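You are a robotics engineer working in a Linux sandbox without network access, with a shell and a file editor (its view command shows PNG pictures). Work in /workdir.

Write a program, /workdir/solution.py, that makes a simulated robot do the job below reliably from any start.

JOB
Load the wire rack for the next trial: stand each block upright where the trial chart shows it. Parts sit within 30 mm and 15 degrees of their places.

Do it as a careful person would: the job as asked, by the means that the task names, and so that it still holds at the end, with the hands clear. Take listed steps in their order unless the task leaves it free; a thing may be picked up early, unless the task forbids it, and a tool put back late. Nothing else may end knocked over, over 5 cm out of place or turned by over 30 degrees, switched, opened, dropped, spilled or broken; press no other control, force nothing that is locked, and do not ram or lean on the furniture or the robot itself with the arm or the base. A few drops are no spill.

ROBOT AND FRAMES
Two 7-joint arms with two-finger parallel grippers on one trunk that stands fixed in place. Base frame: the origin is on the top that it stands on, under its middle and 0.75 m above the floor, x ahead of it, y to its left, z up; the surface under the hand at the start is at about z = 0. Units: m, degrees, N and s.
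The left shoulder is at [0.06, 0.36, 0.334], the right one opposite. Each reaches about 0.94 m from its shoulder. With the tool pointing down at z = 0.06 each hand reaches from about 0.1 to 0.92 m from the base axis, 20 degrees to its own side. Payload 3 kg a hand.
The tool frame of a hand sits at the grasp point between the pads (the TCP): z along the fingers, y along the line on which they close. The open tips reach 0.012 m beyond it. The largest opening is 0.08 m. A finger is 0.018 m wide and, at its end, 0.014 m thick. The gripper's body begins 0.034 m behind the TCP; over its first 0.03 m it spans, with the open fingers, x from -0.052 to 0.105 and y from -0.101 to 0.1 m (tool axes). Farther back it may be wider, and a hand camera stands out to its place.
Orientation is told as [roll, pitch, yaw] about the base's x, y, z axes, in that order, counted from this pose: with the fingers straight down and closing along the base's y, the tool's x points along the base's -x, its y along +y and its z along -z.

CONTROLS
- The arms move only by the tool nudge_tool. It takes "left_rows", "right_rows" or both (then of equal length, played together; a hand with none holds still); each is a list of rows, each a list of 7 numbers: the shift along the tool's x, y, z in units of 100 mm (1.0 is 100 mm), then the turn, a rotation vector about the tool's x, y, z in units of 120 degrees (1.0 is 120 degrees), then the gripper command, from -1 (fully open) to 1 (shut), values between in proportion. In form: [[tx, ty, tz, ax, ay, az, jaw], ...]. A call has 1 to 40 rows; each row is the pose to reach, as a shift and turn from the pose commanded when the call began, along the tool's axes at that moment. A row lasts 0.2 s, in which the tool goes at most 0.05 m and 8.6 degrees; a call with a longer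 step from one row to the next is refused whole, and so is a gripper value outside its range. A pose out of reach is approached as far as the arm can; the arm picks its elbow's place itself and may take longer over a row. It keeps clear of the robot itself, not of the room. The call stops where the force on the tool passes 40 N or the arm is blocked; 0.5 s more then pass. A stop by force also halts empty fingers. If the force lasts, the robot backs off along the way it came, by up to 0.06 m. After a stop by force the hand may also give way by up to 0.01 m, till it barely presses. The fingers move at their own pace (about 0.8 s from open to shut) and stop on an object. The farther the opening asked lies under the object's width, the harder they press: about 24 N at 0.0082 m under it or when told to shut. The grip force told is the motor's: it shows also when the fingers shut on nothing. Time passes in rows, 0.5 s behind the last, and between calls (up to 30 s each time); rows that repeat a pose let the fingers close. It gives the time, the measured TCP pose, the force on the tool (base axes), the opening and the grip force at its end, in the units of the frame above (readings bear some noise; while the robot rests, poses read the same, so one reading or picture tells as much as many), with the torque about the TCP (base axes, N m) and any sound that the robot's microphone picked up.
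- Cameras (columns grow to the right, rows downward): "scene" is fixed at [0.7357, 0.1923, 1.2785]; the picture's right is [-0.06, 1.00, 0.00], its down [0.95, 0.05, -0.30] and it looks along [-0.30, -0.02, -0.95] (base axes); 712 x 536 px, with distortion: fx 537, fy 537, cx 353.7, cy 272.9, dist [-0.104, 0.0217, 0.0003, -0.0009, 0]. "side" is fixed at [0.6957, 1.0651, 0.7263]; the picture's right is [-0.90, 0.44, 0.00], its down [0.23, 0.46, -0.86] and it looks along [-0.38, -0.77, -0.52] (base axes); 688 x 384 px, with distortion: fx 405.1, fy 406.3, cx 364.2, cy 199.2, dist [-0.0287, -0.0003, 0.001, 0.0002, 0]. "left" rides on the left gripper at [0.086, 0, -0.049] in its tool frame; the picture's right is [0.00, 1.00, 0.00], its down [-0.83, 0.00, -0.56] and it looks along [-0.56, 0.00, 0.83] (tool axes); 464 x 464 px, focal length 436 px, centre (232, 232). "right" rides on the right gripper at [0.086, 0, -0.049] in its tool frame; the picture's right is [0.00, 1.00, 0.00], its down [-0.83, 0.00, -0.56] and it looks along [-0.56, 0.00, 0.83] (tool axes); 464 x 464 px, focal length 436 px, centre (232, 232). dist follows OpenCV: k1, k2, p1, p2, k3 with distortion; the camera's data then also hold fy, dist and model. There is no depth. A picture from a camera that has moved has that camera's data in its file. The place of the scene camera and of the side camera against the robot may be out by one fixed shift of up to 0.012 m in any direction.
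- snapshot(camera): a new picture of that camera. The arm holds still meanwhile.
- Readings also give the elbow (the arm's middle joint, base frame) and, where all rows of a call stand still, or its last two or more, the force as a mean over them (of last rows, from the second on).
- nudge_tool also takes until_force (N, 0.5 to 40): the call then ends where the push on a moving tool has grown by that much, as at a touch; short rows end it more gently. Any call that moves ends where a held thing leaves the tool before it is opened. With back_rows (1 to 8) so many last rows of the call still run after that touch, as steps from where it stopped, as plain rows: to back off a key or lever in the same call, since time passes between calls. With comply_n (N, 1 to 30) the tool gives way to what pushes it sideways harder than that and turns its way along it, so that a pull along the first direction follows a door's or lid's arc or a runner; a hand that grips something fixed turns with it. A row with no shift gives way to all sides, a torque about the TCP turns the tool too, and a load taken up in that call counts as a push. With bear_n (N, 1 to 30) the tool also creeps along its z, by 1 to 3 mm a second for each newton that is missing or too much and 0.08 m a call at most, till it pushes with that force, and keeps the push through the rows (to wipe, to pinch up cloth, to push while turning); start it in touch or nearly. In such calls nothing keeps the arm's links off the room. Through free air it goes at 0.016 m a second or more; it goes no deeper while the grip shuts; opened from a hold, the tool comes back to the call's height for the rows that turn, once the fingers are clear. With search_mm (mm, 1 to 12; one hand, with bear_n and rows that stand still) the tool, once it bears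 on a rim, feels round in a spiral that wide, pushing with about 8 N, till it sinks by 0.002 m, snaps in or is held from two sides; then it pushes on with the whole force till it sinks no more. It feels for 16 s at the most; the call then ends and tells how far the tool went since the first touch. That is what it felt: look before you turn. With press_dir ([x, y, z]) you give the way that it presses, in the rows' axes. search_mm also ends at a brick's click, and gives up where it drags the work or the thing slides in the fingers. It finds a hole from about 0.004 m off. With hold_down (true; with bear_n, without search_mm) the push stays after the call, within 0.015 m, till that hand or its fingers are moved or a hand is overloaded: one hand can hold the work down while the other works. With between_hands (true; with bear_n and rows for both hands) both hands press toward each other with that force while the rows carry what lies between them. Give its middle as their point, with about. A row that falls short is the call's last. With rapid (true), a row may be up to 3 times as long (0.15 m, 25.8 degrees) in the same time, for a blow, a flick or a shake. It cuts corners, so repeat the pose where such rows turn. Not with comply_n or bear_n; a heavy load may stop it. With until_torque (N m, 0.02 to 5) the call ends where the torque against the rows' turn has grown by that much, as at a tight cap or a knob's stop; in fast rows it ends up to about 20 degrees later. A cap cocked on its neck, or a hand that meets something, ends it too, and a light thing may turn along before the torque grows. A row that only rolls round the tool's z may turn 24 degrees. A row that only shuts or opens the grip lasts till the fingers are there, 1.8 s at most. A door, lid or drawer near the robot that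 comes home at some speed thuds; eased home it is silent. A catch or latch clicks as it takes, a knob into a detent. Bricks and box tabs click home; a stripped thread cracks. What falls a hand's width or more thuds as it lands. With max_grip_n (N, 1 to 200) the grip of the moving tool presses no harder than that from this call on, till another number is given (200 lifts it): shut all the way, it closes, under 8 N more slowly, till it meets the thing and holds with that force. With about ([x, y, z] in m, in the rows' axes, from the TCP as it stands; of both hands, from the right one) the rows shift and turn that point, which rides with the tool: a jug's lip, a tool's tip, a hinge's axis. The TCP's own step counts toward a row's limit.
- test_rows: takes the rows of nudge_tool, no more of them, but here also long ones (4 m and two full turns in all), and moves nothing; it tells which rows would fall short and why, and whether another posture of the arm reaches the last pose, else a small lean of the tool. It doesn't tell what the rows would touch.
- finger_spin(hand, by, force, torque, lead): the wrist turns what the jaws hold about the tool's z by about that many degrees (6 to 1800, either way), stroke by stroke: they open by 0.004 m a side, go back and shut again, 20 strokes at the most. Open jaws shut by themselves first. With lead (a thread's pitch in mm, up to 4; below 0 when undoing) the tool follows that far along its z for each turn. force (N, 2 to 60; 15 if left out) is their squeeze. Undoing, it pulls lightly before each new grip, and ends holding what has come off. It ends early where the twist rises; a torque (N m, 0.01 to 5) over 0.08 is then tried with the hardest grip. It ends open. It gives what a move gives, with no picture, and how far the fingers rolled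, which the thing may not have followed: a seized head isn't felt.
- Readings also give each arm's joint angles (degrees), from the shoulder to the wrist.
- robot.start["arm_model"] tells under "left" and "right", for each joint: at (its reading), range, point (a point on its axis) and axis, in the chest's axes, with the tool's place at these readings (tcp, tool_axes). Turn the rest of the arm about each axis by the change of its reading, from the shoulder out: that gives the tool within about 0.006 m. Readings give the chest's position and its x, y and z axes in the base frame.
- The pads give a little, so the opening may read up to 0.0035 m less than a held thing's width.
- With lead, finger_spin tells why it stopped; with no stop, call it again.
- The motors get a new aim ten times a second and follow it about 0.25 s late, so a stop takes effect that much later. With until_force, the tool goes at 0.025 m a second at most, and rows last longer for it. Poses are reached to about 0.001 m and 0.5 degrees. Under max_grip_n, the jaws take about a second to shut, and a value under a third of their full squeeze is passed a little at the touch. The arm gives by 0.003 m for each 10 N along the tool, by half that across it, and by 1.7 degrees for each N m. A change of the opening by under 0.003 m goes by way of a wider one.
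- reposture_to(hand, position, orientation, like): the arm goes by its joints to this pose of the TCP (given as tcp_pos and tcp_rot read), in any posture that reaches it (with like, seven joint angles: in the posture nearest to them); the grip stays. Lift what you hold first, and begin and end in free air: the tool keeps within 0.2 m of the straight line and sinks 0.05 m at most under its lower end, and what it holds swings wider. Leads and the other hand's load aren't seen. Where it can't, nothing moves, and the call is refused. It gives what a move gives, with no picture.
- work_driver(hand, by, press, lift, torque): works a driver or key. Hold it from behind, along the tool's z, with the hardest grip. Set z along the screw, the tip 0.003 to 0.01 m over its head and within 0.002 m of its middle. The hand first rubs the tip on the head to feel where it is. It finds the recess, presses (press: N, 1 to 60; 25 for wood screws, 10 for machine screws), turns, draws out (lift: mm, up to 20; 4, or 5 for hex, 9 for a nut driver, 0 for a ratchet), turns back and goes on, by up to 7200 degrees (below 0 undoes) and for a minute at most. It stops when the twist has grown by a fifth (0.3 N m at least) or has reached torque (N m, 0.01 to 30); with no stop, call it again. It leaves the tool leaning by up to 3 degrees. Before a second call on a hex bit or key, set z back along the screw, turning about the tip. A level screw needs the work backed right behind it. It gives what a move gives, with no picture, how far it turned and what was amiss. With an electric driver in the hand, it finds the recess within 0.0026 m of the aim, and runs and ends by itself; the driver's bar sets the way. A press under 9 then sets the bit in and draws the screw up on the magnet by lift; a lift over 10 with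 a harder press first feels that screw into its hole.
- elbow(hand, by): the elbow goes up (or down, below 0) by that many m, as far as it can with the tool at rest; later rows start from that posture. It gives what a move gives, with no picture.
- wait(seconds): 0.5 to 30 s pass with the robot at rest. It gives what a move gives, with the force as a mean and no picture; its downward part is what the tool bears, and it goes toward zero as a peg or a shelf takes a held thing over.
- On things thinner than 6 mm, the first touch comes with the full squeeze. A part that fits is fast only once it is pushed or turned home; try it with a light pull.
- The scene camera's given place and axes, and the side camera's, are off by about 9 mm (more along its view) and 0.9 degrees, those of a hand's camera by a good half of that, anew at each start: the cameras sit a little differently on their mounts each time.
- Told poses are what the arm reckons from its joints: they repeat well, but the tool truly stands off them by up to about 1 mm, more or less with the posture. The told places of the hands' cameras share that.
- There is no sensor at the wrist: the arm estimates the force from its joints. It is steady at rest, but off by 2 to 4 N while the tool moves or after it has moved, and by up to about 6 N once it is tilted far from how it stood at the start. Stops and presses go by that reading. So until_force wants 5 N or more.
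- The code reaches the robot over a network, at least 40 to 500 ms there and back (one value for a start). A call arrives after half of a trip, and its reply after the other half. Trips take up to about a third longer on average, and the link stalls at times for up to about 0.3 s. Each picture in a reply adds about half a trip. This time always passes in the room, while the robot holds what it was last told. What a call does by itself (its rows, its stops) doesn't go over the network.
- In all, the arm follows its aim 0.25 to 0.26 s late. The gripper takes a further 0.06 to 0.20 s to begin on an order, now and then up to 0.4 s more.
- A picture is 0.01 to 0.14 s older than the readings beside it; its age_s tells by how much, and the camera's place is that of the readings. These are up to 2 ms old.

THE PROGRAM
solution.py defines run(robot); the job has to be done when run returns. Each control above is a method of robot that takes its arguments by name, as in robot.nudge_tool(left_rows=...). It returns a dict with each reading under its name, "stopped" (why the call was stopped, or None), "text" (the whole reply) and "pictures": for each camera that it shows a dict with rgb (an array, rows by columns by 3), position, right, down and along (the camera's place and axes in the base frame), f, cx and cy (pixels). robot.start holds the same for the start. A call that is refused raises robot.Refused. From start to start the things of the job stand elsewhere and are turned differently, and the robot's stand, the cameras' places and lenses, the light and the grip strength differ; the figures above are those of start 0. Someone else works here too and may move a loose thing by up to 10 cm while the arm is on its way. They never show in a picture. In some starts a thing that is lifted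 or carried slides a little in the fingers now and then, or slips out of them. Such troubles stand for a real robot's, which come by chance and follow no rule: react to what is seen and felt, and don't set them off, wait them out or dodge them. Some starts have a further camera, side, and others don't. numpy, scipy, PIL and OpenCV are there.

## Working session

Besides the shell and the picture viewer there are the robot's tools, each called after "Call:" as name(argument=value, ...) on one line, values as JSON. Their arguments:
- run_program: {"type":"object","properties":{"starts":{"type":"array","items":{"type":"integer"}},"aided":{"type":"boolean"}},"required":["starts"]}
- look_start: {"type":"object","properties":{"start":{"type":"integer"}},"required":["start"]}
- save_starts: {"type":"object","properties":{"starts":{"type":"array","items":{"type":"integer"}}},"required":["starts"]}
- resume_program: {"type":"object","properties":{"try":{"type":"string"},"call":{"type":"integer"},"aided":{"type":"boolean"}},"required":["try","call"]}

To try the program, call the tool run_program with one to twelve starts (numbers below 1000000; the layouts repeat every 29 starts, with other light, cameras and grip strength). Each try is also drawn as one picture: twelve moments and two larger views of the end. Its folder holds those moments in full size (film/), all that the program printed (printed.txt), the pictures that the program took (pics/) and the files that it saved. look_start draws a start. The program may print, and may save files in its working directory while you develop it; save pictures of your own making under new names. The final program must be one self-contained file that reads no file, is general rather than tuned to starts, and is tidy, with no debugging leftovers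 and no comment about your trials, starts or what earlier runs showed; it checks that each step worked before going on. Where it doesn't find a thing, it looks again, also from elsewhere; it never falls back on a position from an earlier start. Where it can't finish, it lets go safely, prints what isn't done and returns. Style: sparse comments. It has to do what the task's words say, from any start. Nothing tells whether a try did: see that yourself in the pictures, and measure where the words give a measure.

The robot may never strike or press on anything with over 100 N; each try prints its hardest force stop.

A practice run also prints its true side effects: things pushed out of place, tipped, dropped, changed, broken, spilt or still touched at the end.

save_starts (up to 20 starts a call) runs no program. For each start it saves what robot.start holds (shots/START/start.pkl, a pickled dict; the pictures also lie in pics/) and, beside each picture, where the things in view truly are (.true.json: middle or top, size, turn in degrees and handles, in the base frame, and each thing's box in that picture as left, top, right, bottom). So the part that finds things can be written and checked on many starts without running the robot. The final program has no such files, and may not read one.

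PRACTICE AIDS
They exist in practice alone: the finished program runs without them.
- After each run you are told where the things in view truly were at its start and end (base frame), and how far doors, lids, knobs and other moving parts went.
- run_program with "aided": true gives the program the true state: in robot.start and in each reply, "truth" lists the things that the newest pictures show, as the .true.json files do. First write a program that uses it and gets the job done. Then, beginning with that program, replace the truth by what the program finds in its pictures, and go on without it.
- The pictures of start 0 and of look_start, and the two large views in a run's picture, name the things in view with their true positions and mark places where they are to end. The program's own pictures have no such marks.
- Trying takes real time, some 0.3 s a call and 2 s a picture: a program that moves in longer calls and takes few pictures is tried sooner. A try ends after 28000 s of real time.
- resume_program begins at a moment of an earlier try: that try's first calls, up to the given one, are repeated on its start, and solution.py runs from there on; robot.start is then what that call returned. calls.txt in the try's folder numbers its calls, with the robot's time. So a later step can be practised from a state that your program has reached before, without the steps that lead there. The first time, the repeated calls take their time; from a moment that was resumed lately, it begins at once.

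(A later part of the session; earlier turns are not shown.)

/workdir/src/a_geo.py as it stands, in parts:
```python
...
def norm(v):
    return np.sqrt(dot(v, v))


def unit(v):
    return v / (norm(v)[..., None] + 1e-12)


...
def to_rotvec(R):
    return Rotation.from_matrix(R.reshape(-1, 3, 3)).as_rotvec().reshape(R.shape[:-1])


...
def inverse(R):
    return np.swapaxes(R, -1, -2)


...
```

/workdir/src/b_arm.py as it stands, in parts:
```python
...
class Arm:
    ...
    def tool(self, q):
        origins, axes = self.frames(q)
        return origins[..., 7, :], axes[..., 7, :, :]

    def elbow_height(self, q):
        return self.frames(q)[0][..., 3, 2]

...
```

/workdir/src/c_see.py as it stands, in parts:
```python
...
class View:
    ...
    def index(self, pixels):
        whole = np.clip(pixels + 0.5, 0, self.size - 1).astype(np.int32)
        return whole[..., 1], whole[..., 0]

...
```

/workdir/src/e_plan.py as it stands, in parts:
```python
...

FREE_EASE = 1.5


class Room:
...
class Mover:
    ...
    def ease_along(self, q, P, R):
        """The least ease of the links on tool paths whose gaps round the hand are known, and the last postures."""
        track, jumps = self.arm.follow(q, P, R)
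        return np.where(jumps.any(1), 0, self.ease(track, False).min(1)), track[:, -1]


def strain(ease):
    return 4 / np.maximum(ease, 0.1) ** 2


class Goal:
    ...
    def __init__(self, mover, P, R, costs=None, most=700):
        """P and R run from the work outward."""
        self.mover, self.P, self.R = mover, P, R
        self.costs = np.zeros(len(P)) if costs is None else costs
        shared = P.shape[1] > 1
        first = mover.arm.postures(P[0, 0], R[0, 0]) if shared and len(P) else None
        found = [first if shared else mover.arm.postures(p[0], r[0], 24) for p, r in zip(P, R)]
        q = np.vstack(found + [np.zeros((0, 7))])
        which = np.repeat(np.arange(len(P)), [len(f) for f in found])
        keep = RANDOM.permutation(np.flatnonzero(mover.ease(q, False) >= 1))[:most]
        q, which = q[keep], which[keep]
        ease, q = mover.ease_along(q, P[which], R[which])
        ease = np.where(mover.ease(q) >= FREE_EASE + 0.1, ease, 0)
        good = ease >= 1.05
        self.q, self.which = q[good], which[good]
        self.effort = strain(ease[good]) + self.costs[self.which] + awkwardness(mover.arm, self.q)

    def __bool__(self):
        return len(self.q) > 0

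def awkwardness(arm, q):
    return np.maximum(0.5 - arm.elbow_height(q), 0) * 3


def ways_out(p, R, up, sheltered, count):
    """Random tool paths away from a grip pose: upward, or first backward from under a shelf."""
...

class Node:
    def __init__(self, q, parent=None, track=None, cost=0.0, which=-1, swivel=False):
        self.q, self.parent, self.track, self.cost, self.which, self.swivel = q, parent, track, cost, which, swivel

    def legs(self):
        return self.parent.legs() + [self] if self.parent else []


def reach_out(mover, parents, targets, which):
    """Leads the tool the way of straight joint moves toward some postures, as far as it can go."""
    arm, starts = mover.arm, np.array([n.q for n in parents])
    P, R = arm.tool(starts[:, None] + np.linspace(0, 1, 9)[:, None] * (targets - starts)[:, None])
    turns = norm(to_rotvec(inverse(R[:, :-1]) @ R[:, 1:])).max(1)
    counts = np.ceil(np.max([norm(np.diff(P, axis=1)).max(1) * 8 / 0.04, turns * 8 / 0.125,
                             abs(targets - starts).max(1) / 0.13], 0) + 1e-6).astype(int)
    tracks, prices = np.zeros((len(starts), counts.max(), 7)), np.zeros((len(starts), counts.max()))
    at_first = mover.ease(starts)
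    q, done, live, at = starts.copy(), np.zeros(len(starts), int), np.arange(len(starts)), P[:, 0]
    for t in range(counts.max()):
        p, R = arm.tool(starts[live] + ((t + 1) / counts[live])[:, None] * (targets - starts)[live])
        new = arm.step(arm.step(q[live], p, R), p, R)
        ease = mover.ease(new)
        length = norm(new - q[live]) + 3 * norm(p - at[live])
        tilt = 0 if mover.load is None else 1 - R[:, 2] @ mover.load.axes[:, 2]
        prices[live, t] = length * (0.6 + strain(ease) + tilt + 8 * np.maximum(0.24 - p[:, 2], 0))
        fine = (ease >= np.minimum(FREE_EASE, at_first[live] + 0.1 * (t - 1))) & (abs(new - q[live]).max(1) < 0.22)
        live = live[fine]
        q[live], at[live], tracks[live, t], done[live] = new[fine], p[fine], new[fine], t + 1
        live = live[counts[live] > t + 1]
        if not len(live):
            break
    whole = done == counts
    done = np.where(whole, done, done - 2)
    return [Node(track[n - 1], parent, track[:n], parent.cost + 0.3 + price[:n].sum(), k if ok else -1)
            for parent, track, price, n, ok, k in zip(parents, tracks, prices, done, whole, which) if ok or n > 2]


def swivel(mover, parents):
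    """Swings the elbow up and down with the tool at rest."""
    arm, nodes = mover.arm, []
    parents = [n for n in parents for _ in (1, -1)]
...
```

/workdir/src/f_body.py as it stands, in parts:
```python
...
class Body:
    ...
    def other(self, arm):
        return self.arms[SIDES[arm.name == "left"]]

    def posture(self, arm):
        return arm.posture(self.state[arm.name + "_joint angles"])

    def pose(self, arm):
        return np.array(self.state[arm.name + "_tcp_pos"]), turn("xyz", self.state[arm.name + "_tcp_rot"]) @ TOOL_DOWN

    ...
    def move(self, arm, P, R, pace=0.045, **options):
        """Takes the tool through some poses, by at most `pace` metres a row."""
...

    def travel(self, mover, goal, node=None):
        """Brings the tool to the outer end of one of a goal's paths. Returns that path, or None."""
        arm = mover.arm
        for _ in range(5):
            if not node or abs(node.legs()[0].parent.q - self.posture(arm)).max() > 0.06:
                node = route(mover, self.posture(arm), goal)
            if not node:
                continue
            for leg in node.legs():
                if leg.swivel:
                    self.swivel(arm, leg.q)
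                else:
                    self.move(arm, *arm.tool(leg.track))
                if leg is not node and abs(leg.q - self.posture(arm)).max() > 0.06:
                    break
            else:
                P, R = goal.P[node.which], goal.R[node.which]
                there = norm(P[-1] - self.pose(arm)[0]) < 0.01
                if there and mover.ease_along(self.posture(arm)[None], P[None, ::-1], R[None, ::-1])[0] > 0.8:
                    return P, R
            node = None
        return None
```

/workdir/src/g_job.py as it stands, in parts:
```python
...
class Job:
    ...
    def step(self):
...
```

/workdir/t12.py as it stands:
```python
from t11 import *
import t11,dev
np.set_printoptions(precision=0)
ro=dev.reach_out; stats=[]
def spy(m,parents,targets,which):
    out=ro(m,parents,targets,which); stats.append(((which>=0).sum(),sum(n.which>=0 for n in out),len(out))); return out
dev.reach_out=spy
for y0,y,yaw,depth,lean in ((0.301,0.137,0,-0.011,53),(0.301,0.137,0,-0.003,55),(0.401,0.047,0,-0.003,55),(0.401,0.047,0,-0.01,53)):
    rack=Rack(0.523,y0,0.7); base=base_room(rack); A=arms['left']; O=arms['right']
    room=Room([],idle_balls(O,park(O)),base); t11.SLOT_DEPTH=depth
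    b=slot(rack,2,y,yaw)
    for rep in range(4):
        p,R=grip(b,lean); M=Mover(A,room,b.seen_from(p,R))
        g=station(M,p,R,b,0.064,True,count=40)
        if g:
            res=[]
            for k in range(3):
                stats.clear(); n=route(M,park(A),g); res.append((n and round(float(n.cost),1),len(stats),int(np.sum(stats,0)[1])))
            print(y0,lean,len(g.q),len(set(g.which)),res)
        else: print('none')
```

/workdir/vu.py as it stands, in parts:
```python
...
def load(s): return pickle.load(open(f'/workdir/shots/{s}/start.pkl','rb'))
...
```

```bash
cd /workdir && python - <<'EOF'
s=open('/workdir/src/e_plan.py').read()
s=s[:s.index('class Node:')]+'''class Node:
    """A posture in a tree of moves. Its track leads from its parent to it; `aim` is a node of the other tree."""

    def __init__(self, q, parent=None, track=None, cost=0.0, swivel=False, aim=None, which=None):
        self.q, self.parent, self.track, self.cost, self.swivel, self.aim = q, parent, track, cost, swivel, aim
        self.which = parent.which if parent else which
        self.tries = 0

    def root(self):
        return self.parent.root() if self.parent else self


def reach_out(mover, parents, targets, aims):
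    """Leads the tool the way of straight joint moves toward some postures, as far as it can go."""
    arm, starts = mover.arm, np.array([n.q for n in parents])
    P, R = arm.tool(starts[:, None] + np.linspace(0, 1, 9)[:, None] * (targets - starts)[:, None])
    turns = norm(to_rotvec(inverse(R[:, :-1]) @ R[:, 1:])).max(1)
    counts = np.ceil(np.max([norm(np.diff(P, axis=1)).max(1) * 8 / 0.04, turns * 8 / 0.125,
                             abs(targets - starts).max(1) / 0.13], 0) + 1e-6).astype(int)
    tracks = np.repeat(starts[:, None], counts.max() + 1, 1)
    prices, done, live = np.zeros(tracks.shape[:2]), np.zeros(len(starts), int), np.arange(len(starts))
    at, at_first = P[:, 0], mover.ease(starts)
    for t in range(1, counts.max() + 1):
        p, R = arm.tool(starts[live] + (t / counts[live])[:, None] * (targets - starts)[live])
        before = tracks[live, t - 1]
        q = arm.step(arm.step(before, p, R), p, R)
        ease = mover.ease(q)
        tilt = 0 if mover.load is None else 1 - R[:, 2] @ mover.load.axes[:, 2]
        low = 8 * np.maximum(0.24 - p[:, 2], 0)
        prices[live, t] = (norm(q - before) + 3 * norm(p - at[live])) * (0.6 + strain(ease) + tilt + low)
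        fine = (ease >= np.minimum(FREE_EASE, at_first[live] + 0.1 * (t - 2))) & (abs(q - before).max(1) < 0.22)
        live = live[fine]
        at[live], tracks[live, t], done[live] = p[fine], q[fine], t
        live = live[counts[live] > t]
        if not len(live):
            break
    whole = done == counts
    return [Node(track[n], parent, track[:n + 1], parent.cost + 0.3 + price[:n + 1].sum(), aim=aim if ok else None)
            for parent, track, price, n, ok, aim in zip(parents, tracks, prices, done - 2 * ~whole, whole, aims)
            if ok or n > 2]


def swivel(mover, parents):
    """Swings the elbow up and down with the tool at rest. Returns the nodes along each swing."""
    arm = mover.arm
    parents = [n for n in parents for _ in (1, -1)]
    way, track = np.tile([1, -1], len(parents) // 2), [np.array([n.q for n in parents])]
    p, R = arm.tool(track[0])
    start = height = arm.elbow_height(track[0])
    live, swings = np.ones(len(parents), bool), [[] for _ in parents]
    while live.any() and len(track) < 32:
        q = track[-1]
        rise = (arm.elbow_height(q[:, None] + 1e-3 * np.eye(7)) - height[:, None]) / 1e-3
        q = arm.step(q + 0.08 * unit(arm.step(q, p, R, unit(rise) * way[:, None]) - arm.step(q, p, R)), p, R)
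        height, before = arm.elbow_height(q), height
        ease, slope = mover.ease(q), (height - before) * way / 0.08
        live &= (ease >= FREE_EASE) & (slope > 0.012)
        track.append(q)
        for i in np.flatnonzero(live & (abs(height - start) > 0.006)):
            cost = parents[i].cost + 0.7 + 0.05 * len(track) + 0.02 / slope[i]
            swings[i].append(Node(q[i], parents[i], np.array([track[0][i], q[i]]), cost, True, parents[i].aim))
    return swings


def draw_by(costs, spread):
    """An index along the last axis, the cheaper the likelier."""
    return (RANDOM.gumbel(size=costs.shape) - costs / spread).argmax(-1)


def detours(arm, starts, aims, spread):
    """Random postures on the way to some aims, many of them with the hand raised."""
    count = len(starts)
    q = starts + RANDOM.uniform(0, 0.7, (count, 1)) * (aims - starts)
    q += RANDOM.normal(0, 1, (count, 7)) * RANDOM.uniform(0.1, spread, (count, 1))
    lift = np.outer(RANDOM.random(count) < 0.6, 0.04 * UP)
    for _ in range(3):
        p, R = arm.tool(q)
        q = arm.step(q, p + lift, R)
    return np.clip(q, arm.low + (0.25, 0.25, 0.25, 0.12, 0.25, 0.2, 0.25), arm.high - 0.25)


def route(mover, q, goal, laps=30, width=64):
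    """Grows trees of moves from a posture and from a goal till they meet.

    Returns a node at that posture whose parents lead into the goal, or None."""
    arm = mover.arm
    goal.tree = goal.tree or [Node(q, cost=c, which=k) for q, c, k in zip(goal.q, goal.effort, goal.which)]
    start, best, best_cost, spare_laps = Node(q), None, np.inf, 3
    (p, R), (P, Rs) = arm.tool(q), arm.tool(np.array([n.q for n in goal.tree]))
    here = np.flatnonzero((norm(P - p) < 0.005) & (abs(Rs - R).max((1, 2)) < 0.03))
    start.aim = min((goal.tree[i] for i in here), key=lambda n: norm(n.q - q), default=None)
    ahead = [start]
    for lap in range(laps):
        forward = lap % 2 == 0
        mine, theirs = (ahead, goal.tree) if forward else (goal.tree, ahead)
        (own, own_costs), (other, other_costs) = (
            (np.array([n.q for n in tree]), np.array([n.cost + 0.4 * n.tries for n in tree])) for tree in (mine, theirs))
        to_go = 2.5 * np.sqrt(abs(dot(own, own)[:, None] + dot(other, other) - 2 * own @ other.T)) + other_costs
        picks = draw_by(np.tile(own_costs + to_go.min(1), (width, 1)), 0.6 + 0.03 * lap)
        aims = draw_by(to_go[picks], 0.5 + 0.02 * lap)
        stray = RANDOM.random(width) < 0.5
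        targets = np.where(stray[:, None], detours(arm, own[picks], other[aims], 0.45 + 0.02 * lap), other[aims])
        new = reach_out(mover, [mine[i] for i in picks], targets, [None if s else theirs[i] for s, i in zip(stray, aims)])
        for i in set(picks):
            mine[i].tries += 1
        met = [n for n in new + [start] * (lap == 0) if n.aim]
        closest = sorted(met, key=lambda n: n.cost + n.aim.cost + norm(n.q - n.aim.q))[:10]
        swings = swivel(mover, [n for n in closest + [mine[i] for i in set(picks[:4])] if not n.swivel] or [mine[0]])
        met += [n for swing in swings for n in swing if n.aim]
        mine += new + [n for swing in swings for n in swing[3::5]]
        pairs = [(n, n.aim) if forward else (n.aim, n) for n in met if abs(n.q - n.aim.q).max() < ON_TRACK]
        ends = [n for n in met if forward and not n.aim.parent]
        if ends:
            which, there = np.array([n.aim.which for n in ends]), np.array([n.q for n in ends])
            ease = mover.ease_along(there, goal.P[which, ::-1], goal.R[which, ::-1])[0]
            efforts = goal.price(there, which, ease)
            pairs += [(n, Node(n.q, cost=c, which=k)) for n, c, k, e in zip(ends, efforts, which, ease) if e >= 1.05]
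        for pair in pairs:
            if pair[0].cost + pair[1].cost < best_cost and pair[0].root() is start:
                best, best_cost = pair, pair[0].cost + pair[1].cost
        spare_laps -= best is not None
        if spare_laps < 0 or best and start.aim:
            break
    if best is None:
        return None
    node, chain = best
    goal.tree.append(chain)
    while node.parent:
        chain = Node(node.parent.q, chain, node.track[::-1], chain.cost + node.cost - node.parent.cost, node.swivel)
        goal.tree.append(chain)
        node = node.parent
    return chain


'''
s=s.replace("FREE_EASE = 1.5\n","FREE_EASE = 1.5\nON_TRACK = 0.06\n")
s=s.replace('''        self.effort = strain(ease[good]) + self.costs[self.which] + awkwardness(mover.arm, self.q)

''','''        self.onward, self.tree = None, None
        self.effort = self.price(self.q, self.which, ease[good])

    def price(self, q, which, ease):
        low_elbow = 3 * np.maximum(0.5 - self.mover.arm.elbow_height(q), 0)
        return strain(ease) + self.costs[which] + low_elbow + self.way_on(q)

    def way_on(self, q):
        if self.onward is None:
            return 0
        return (1.5 * norm(q[:, None] - self.onward.q) + self.onward.effort).min(1)

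    def lead_to(self, goal):
        """Prefers the postures that are close to those of the next goal."""
        self.onward = goal
        self.effort = self.effort + self.way_on(self.q)

''')
s=s.replace('''def awkwardness(arm, q):
    return np.maximum(0.5 - arm.elbow_height(q), 0) * 3


''','')
open('/workdir/src/e_plan.py','w').write(s)
s=open('/workdir/src/f_body.py').read()
s=s[:s.index('    def travel(')]+'''    def travel(self, mover, goal, node=None):
        """Brings the tool to the outer end of one of a goal's paths. Returns that path, or None."""
        arm, failures = mover.arm, 0
        for _ in range(24):
            q = self.posture(arm)
            if node and not node.parent:
                P, R = goal.P[node.which], goal.R[node.which]
                there = norm(P[-1] - self.pose(arm)[0]) < 0.008
                if there and mover.ease_along(q[None], P[None, ::-1], R[None, ::-1])[0] > 0.8:
                    return P, R
                goal.tree = [n for n in goal.tree if n.parent or n is not node]
            if not node or not node.parent or abs(node.q - q).max() > 1.5 * ON_TRACK:
                node = route(mover, q, goal)
                failures += not node
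            if failures > 2:
                break
            if node and node.parent:
                if node.swivel:
                    self.swivel(arm, node.parent.q)
                else:
                    self.move(arm, *arm.tool(node.track[-2::-1]))
                node = node.parent
        return None


'''
open('/workdir/src/f_body.py','w').write(s)
EOF
sed -i 's/^ro=dev.*//; s/^dev.reach_out=spy//; s/stats.clear(); n=route(M,park(A),g); res.append(.*/g.tree=None; t=time.time(); n=route(M,park(A),g); res.append((n and round(float(n.cost),1),round(time.time()-t,1)))/' t12.py
export OMP_NUM_THREADS=1; time python t12.py
```

```text
0.301 53 41 5 [(12.5, 0.3), (12.5, 0.2), (15.2, 0.4)]
0.301 53 26 5 [(10.6, 0.2), (10.8, 0.3), (11.0, 0.2)]
0.301 53 25 4 [(11.6, 0.3), (12.7, 0.3), (12.8, 0.4)]
0.301 53 33 5 [(10.0, 0.3), (9.8, 0.3), (10.1, 0.3)]
0.301 55 12 2 [(14.4, 0.4), (13.7, 0.3), (17.8, 0.3)]
0.301 55 18 4 [(14.0, 0.4), (14.4, 0.3), (13.5, 0.5)]
0.301 55 16 3 [(13.4, 0.3), (14.0, 0.5), (13.1, 0.4)]
0.301 55 16 3 [(14.4, 0.5), (13.0, 0.3), (12.8, 0.5)]
0.401 55 60 9 [(12.1, 0.6), (11.5, 0.6), (11.7, 0.5)]
0.401 55 78 9 [(11.6, 0.6), (12.8, 0.7), (11.5, 0.5)]
0.401 55 46 5 [(12.2, 0.9), (12.7, 0.7), (13.8, 1.2)]
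0.401 55 80 9 [(13.3, 0.8), (12.0, 0.3), (12.4, 0.3)]
0.401 53 56 9 [(11.8, 0.5), (10.5, 0.6), (11.2, 0.5)]
0.401 53 45 7 [(10.1, 0.5), (12.2, 0.5), (10.4, 0.4)]
0.401 53 58 9 [(11.9, 0.5), (11.4, 0.3), (11.8, 0.3)]
0.401 53 99 9 [(10.1, 0.4), (10.1, 0.4), (10.1, 0.4)]
real	0m25.107s
user	0m24.475s
sys	0m0.604s
```

```bash
cd /workdir && wc -l src/*.py *.py && cat src/a_geo.py src/b_arm.py
```

```text
  132 src/a_geo.py
  137 src/b_arm.py
  247 src/c_see.py
   91 src/d_rack.py
  288 src/e_plan.py
   89 src/f_body.py
  331 src/g_job.py
   36 base.py
   32 dev.py
   55 kin.py
   34 rec.py
   55 sim.py
   16 solution.py
    5 survey_poses.py
   22 t1.py
   12 t10.py
   28 t11.py
   20 t12.py
    8 t13.py
   17 t2.py
   20 t3.py
   21 t4.py
    9 t5.py
   19 t6.py
   29 t7.py
   33 t8.py
   23 t9.py
   13 vu.py
 1822 total
"""Loads the wire rack with the blocks as the trial chart shows them."""
import itertools

import cv2
import numpy as np
from scipy.ndimage import map_coordinates
from scipy.optimize import linear_sum_assignment
from scipy.spatial.transform import Rotation

SIDES = ("left", "right")
UP = np.array([0.0, 0.0, 1.0])
TOOL_DOWN = np.diag([-1.0, 1.0, -1.0])
BLOCK_HALF = np.array([0.0275, 0.0275, 0.0515])
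CORNERS = np.array(list(itertools.product((-1, 1), repeat=3)), float)
EDGES = np.array([(a, b) for a, b in itertools.combinations(range(8), 2) if a ^ b in (1, 2, 4)])
EDGE_SIDES = (CORNERS[EDGES[:, 0]] + CORNERS[EDGES[:, 1]]) / 2
RANDOM = np.random.default_rng(0)


# ---------------------------------------------------------------- geometry

def dot(a, b):
    return np.einsum("...i,...i->...", a, b)


def norm(v):
    return np.sqrt(dot(v, v))


def unit(v):
    return v / (norm(v)[..., None] + 1e-12)


def turn(axes, degrees):
    return Rotation.from_euler(axes, degrees, degrees=True).as_matrix()


def from_rotvec(v):
    return Rotation.from_rotvec(v.reshape(-1, 3)).as_matrix().reshape(v.shape + (3,))


def to_rotvec(R):
    return Rotation.from_matrix(R.reshape(-1, 3, 3)).as_rotvec().reshape(R.shape[:-1])


def rotate(R, v):
    return np.einsum("...ij,...j->...i", R, v)


def inverse(R):
    return np.swapaxes(R, -1, -2)


def angle_between(a, b):
    return np.degrees(np.arccos(np.clip(dot(unit(a), unit(b)), -1, 1)))


def grid_points(low, high, step):
    return np.array(list(itertools.product(*(np.arange(a, b, step) for a, b in zip(low, high)))))


class Box:
    def __init__(self, centre, axes=np.eye(3), half=BLOCK_HALF):
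        self.centre = np.array(centre, float)
        self.axes = np.array(axes, float)
        self.half = np.array(half, float)

    def corners(self):
        return self.world(CORNERS * self.half)

    def world(self, local):
        return self.centre + np.asarray(local) @ self.axes.T

    def local(self, world):
        return (np.asarray(world) - self.centre) @ self.axes

    def part(self, low, high):
        low, high = np.array(low), np.array(high)
        return Box(self.world((low + high) / 2), self.axes, abs(high - low) / 2)

    def carried(self, p, R):
        """This box, given in a frame at (p, R), in the frame outside."""
        return Box(p + R @ self.centre, R @ self.axes, self.half)

    def seen_from(self, p, R):
        return Box((self.centre - p) @ R, R.T @ self.axes, self.half)

    def distance(self, points):
        beyond = abs(self.local(points)) - self.half
        return norm(np.maximum(beyond, 0)) + np.minimum(beyond.max(-1), 0)


TABLE = Box((0, 0, 0))


def span(low, high):
    return TABLE.part(low, high)


def box_gap(c1, R1, h1, c2, R2, h2):
    """Widest separating-axis gap between pairs of boxes; below 0 where they overlap."""
    R = inverse(R1) @ R2
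    t = rotate(inverse(R1), c2 - c1)
    A = abs(R)
    gap = np.maximum((abs(t) - h1 - rotate(A, h2)).max(-1),
                     (abs(rotate(inverse(R), t)) - h2 - rotate(inverse(A), h1)).max(-1))
    i, j = [1, 2, 0], [2, 0, 1]
    reach = (h1[..., i, None] * A[..., j, :] + h1[..., j, None] * A[..., i, :]
             + h2[..., None, i] * A[..., j] + h2[..., None, j] * A[..., i])
    apart = abs(t[..., j, None] * R[..., i, :] - t[..., i, None] * R[..., j, :]) - reach
    length = np.sqrt(np.maximum(1 - R * R, 1e-4))
    return np.maximum(gap, np.where(length > 0.05, apart / length, -1).max((-1, -2)))


def gap_between(a, b):
    return float(box_gap(a.centre, a.axes, a.half, b.centre, b.axes, b.half))


def swept_gaps(parts, P, R, obstacles, enough=0.03):
    """The least gap between boxes that ride on the poses (P, R) and some obstacles, for each pose."""
    (c1, R1, h1), (c2, R2, h2) = ([np.array(v) for v in zip(*((b.centre, b.axes, b.half) for b in boxes))]
                                  for boxes in (parts, obstacles))
    shape, P, R = P.shape[:-1], P.reshape(-1, 3), R.reshape(-1, 3, 3)
    centres = P[:, None] + rotate(R[:, None], c1)
    near = np.stack([box.distance(centres) for box in obstacles], -1) < norm(h1)[:, None] + enough
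    pose, part, other = np.nonzero(near)
    gaps = np.full(len(P), enough)
    np.minimum.at(gaps, pose, box_gap(centres[pose, part], R[pose] @ R1[part], h1[part],
                                      c2[other], R2[other], h2[other]))
    return gaps.reshape(shape)


# ---------------------------------------------------------------- the robot's body

UPPER, FORE, CROOK, WRIST, TOOL = 0.316, 0.384, 0.0825, 0.088, 0.207
CHAIN = [(0, 0, 0), (0, -1, 0), (0, 1, UPPER), (CROOK, 1, 0), (-CROOK, -1, FORE), (0, 1, 0), (WRIST, 1, 0)]
# link, centre in that link's frame, radius
LINK_BALLS = np.array([
    (0, 0, -0.04, -0.08, 0.062), (1, 0, 0, 0.06, 0.068), (1, 0, 0, -0.06, 0.068), (1, 0, -0.08, 0.035, 0.066),
    (1, 0, -0.15, 0, 0.064), (2, 0, 0, -0.10, 0.062), (2, 0.035, 0.025, -0.055, 0.062), (2, 0.0825, 0.055, 0, 0.06),
    (3, 0, 0, 0.055, 0.06), (3, -0.04, 0.045, 0.03, 0.062), (3, -0.0825, 0.10, 0, 0.061),
    (4, 0, 0, -0.225, 0.06), (4, 0, 0.045, -0.18, 0.05), (4, 0, 0.075, -0.135, 0.038),
    (4, 0, 0.085, -0.09, 0.038), (4, 0, 0.088, -0.045, 0.042), (4, 0, 0.08, 0, 0.056),
    (5, 0, 0, -0.02, 0.053), (5, 0, 0, 0.015, 0.052), (5, 0.045, 0.015, 0.005, 0.052),
    (5, 0.088, 0.05, 0, 0.05), (5, 0.088, 0.015, 0, 0.05), (5, 0.088, -0.015, 0, 0.048),
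    (5, 0.088, -0.045, 0, 0.047), (5, 0.088, -0.075, 0, 0.046)])
BALL_LINKS, BALL_RADII = LINK_BALLS[:, 0].astype(int), LINK_BALLS[:, 4]
SHOULDER_BALLS, WRIST_BALLS = 5, 15
HAND_BALLS = np.array([(0, y, z, 0.031) for y in (-0.08, -0.04, 0, 0.04, 0.08) for z in (-0.052, -0.086)]
                      + [(0, y, z, 0.02) for y in (-0.046, 0.046) for z in (-0.002, -0.022)]
                      + [(-0.033, 0, -0.067, 0.031), (0.05, 0, -0.072, 0.026), (0.086, 0, -0.057, 0.029)])
HAND_BOXES = [span((-0.023, -0.101, -0.104), (0.023, 0.101, -0.034)),
              span((-0.052, -0.017, -0.088), (-0.02, 0.017, -0.047)),
              span((0.02, -0.014, -0.095), (0.06, 0.014, -0.055)),
              span((0.06, -0.016, -0.078), (0.106, 0.016, -0.038))]
STAND = [span((-0.11, -0.04, 0), (0.075, 0.04, 0.115)),
         Box((-0.125, 0, 0.52), turn("y", -17), (0.03, 0.022, 0.45))]
CAMERA_AT = np.array([0.086, 0, -0.049])
CAMERA_AXES = turn("y", -34.1) @ np.array([[0, -1, 0], [1, 0, 0], [0, 0, 1.0]])
OPEN = 0.08


def finger_boxes(opening):
    return [span((-wide, s * opening / 2, start), (wide, s * (opening / 2 + thick), end)) for s in (-1, 1)
            for wide, thick, start, end in ((0.009, 0.015, -0.008, 0.012), (0.01, 0.021, -0.02, -0.008),
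                                            (0.011, 0.026, -0.034, -0.02))]


class Arm:
    """Kinematics of one arm. Postures are in radians, with the same signs for both arms."""

    def __init__(self, name, start):
        self.name = name
        self.side = 1 if name == "left" else -1
        model = start["arm_model"][name]
        self.shoulder = np.array(start["chest position"]) + model["point"][0]
        self.signs = np.array([-self.side, 1, -self.side, -1, -self.side, -1, -self.side])
        limits = self.posture(np.array(model["range"]).T)
        self.low, self.high = limits.min(0), limits.max(0)
        self.high[3], self.low[5] = np.radians([-30, 38])  # short of a straight elbow and a folded wrist
        self.ball_centres = LINK_BALLS[:, 1:4].copy()
        self.ball_centres[np.arange(len(LINK_BALLS)), np.where(BALL_LINKS % 2, 2, 1)] *= -self.side
        self.boxes = HAND_BOXES + [span((-0.033, 0, -0.142), (0.033, self.side * 0.092, -0.104))]
        self.hand_balls = np.vstack([HAND_BALLS, (0, self.side * 0.064, -0.123, 0.038)])
        x, y, _ = self.shoulder
        self.column = [span((x - 0.07, y - 0.07, 0), (x + 0.07, y + 0.07, 0.15)),
                       span((x - 0.16, y - 0.098, 0), (x + 0.02, y + 0.098, 0.1)),
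                       span((x - 0.055, y - 0.055, 0.15), (x + 0.055, y + 0.055, 0.21))]

    def posture(self, reading):
        return np.radians(np.asarray(reading) * self.signs + [0, 0, 0, 0, 0, 180, 0])

    def frames(self, q):
        """Origins and axes of the seven links and the tool, for an array of postures."""
        origins, axes = np.empty(q.shape[:-1] + (8, 3)), np.empty(q.shape[:-1] + (8, 3, 3))
        (x, y, z), p = np.eye(3), self.shoulder
        cos, sin = np.cos(q)[..., None], np.sin(q)[..., None]
        for i, (ahead, twist, along) in enumerate(CHAIN):
            if twist:
                y, z = twist * z, -twist * y
            if ahead or along:
                p = p + ahead * x + along * z
            x, y = cos[..., i, :] * x + sin[..., i, :] * y, cos[..., i, :] * y - sin[..., i, :] * x
            origins[..., i, :], axes[..., i, :, 0], axes[..., i, :, 1], axes[..., i, :, 2] = p, x, y, z
        origins[..., 7, :], axes[..., 7, :, :] = p + TOOL * z, axes[..., 6, :, :] * (-1, -1, 1)
        return origins, axes

    def tool(self, q):
        origins, axes = self.frames(q)
        return origins[..., 7, :], axes[..., 7, :, :]

    def elbow_height(self, q):
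        return self.frames(q)[0][..., 3, 2]

    def balls(self, origins, axes):
        return np.concatenate([origins[..., k, None, :] + self.ball_centres[BALL_LINKS == k] @ inverse(axes[..., k, :, :])
                               for k in range(6)], -2)

    def hand(self, opening):
        return self.boxes + finger_boxes(opening)

    def slack(self, q):
        return (np.minimum(q - self.low, self.high - q) * (1, 1, 1, 2.5, 1, 1.3, 1)).min(-1)

    def postures(self, p, R, count=60):
        """Every way to hold the tool at a pose, sampled along the last joint."""
        q7 = np.linspace(self.low[6], self.high[6], count)
        x6, y6 = np.outer(np.sin(q7), R[:, 1]) - np.outer(np.cos(q7), R[:, 0]), -R[:, 2]
        z6 = np.cross(x6, y6)
        V = p - TOOL * R[:, 2] - WRIST * x6 - self.shoulder
        a, b = np.hypot(UPPER, CROOK), np.hypot(FORE, CROOK)
        found = []
        with np.errstate(invalid="ignore"):
            q4 = (np.arccos((a * a + b * b - dot(V, V)) / (2 * a * b)) - np.pi
                  - np.arctan(CROOK / UPPER) - np.arctan(CROOK / FORE))
            c, s = np.cos(q4)[:, None], np.sin(q4)[:, None]
            vx, vy = CROOK * (c - 1) + UPPER * s, FORE - CROOK * s + UPPER * c
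            for branch in (1, -1):
                q6 = np.arctan2(dot(V, x6), V @ y6) + branch * np.arccos(vy[:, 0] / np.hypot(dot(V, x6), V @ y6))
                y4 = np.sin(q6)[:, None] * x6 + np.cos(q6)[:, None] * y6
                x4 = (V - vy * y4) / vx
                z4 = np.cross(x4, y4)
                x3, z3 = c * x4 - s * y4, s * x4 + c * y4
                found += [np.stack([np.arctan2(m * z3[:, 1], m * z3[:, 0]), m * np.arccos(z3[:, 2]),
                                    np.arctan2(-m * z4[:, 2], -m * x3[:, 2]), q4,
                                    np.arctan2(dot(z6, x4), dot(z6, z4)), q6 % (2 * np.pi), q7], -1) for m in (1, -1)]
            found = np.concatenate(found)
            return found[self.slack(found) > 0]

    def step(self, q, p, R, wish=0):
        """The least change of the joints toward a pose, as the arm's own control takes it, and the tool's miss."""
        origins, axes = self.frames(q)
        z = axes[:, :7, :, 2]
        J = np.concatenate([np.cross(z, origins[:, 7:] - origins[:, :7]), z], -1)
        twist = R @ inverse(axes[:, 7])
        miss = np.concatenate([p - origins[:, 7], (twist - inverse(twist))[:, [2, 0, 1], [1, 2, 0]] / 2], -1)
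        wish = np.broadcast_to(wish, q.shape)
        push = np.linalg.solve(inverse(J) @ J + 1e-6 * np.eye(6), (miss - rotate(inverse(J), wish))[..., None])
        return q + wish + rotate(J, push[..., 0])

    def follow(self, q, P, R):
        """The postures along tool paths (paths by steps), and where the joints would have to jump."""
        track = [q]
        for t in range(P.shape[1]):
            track.append(self.step(self.step(track[-1], P[:, t], R[:, t]), P[:, t], R[:, t]))
        track = np.stack(track, 1)
        return track[:, 1:], abs(np.diff(track, axis=1)).max(-1) > 0.24
```

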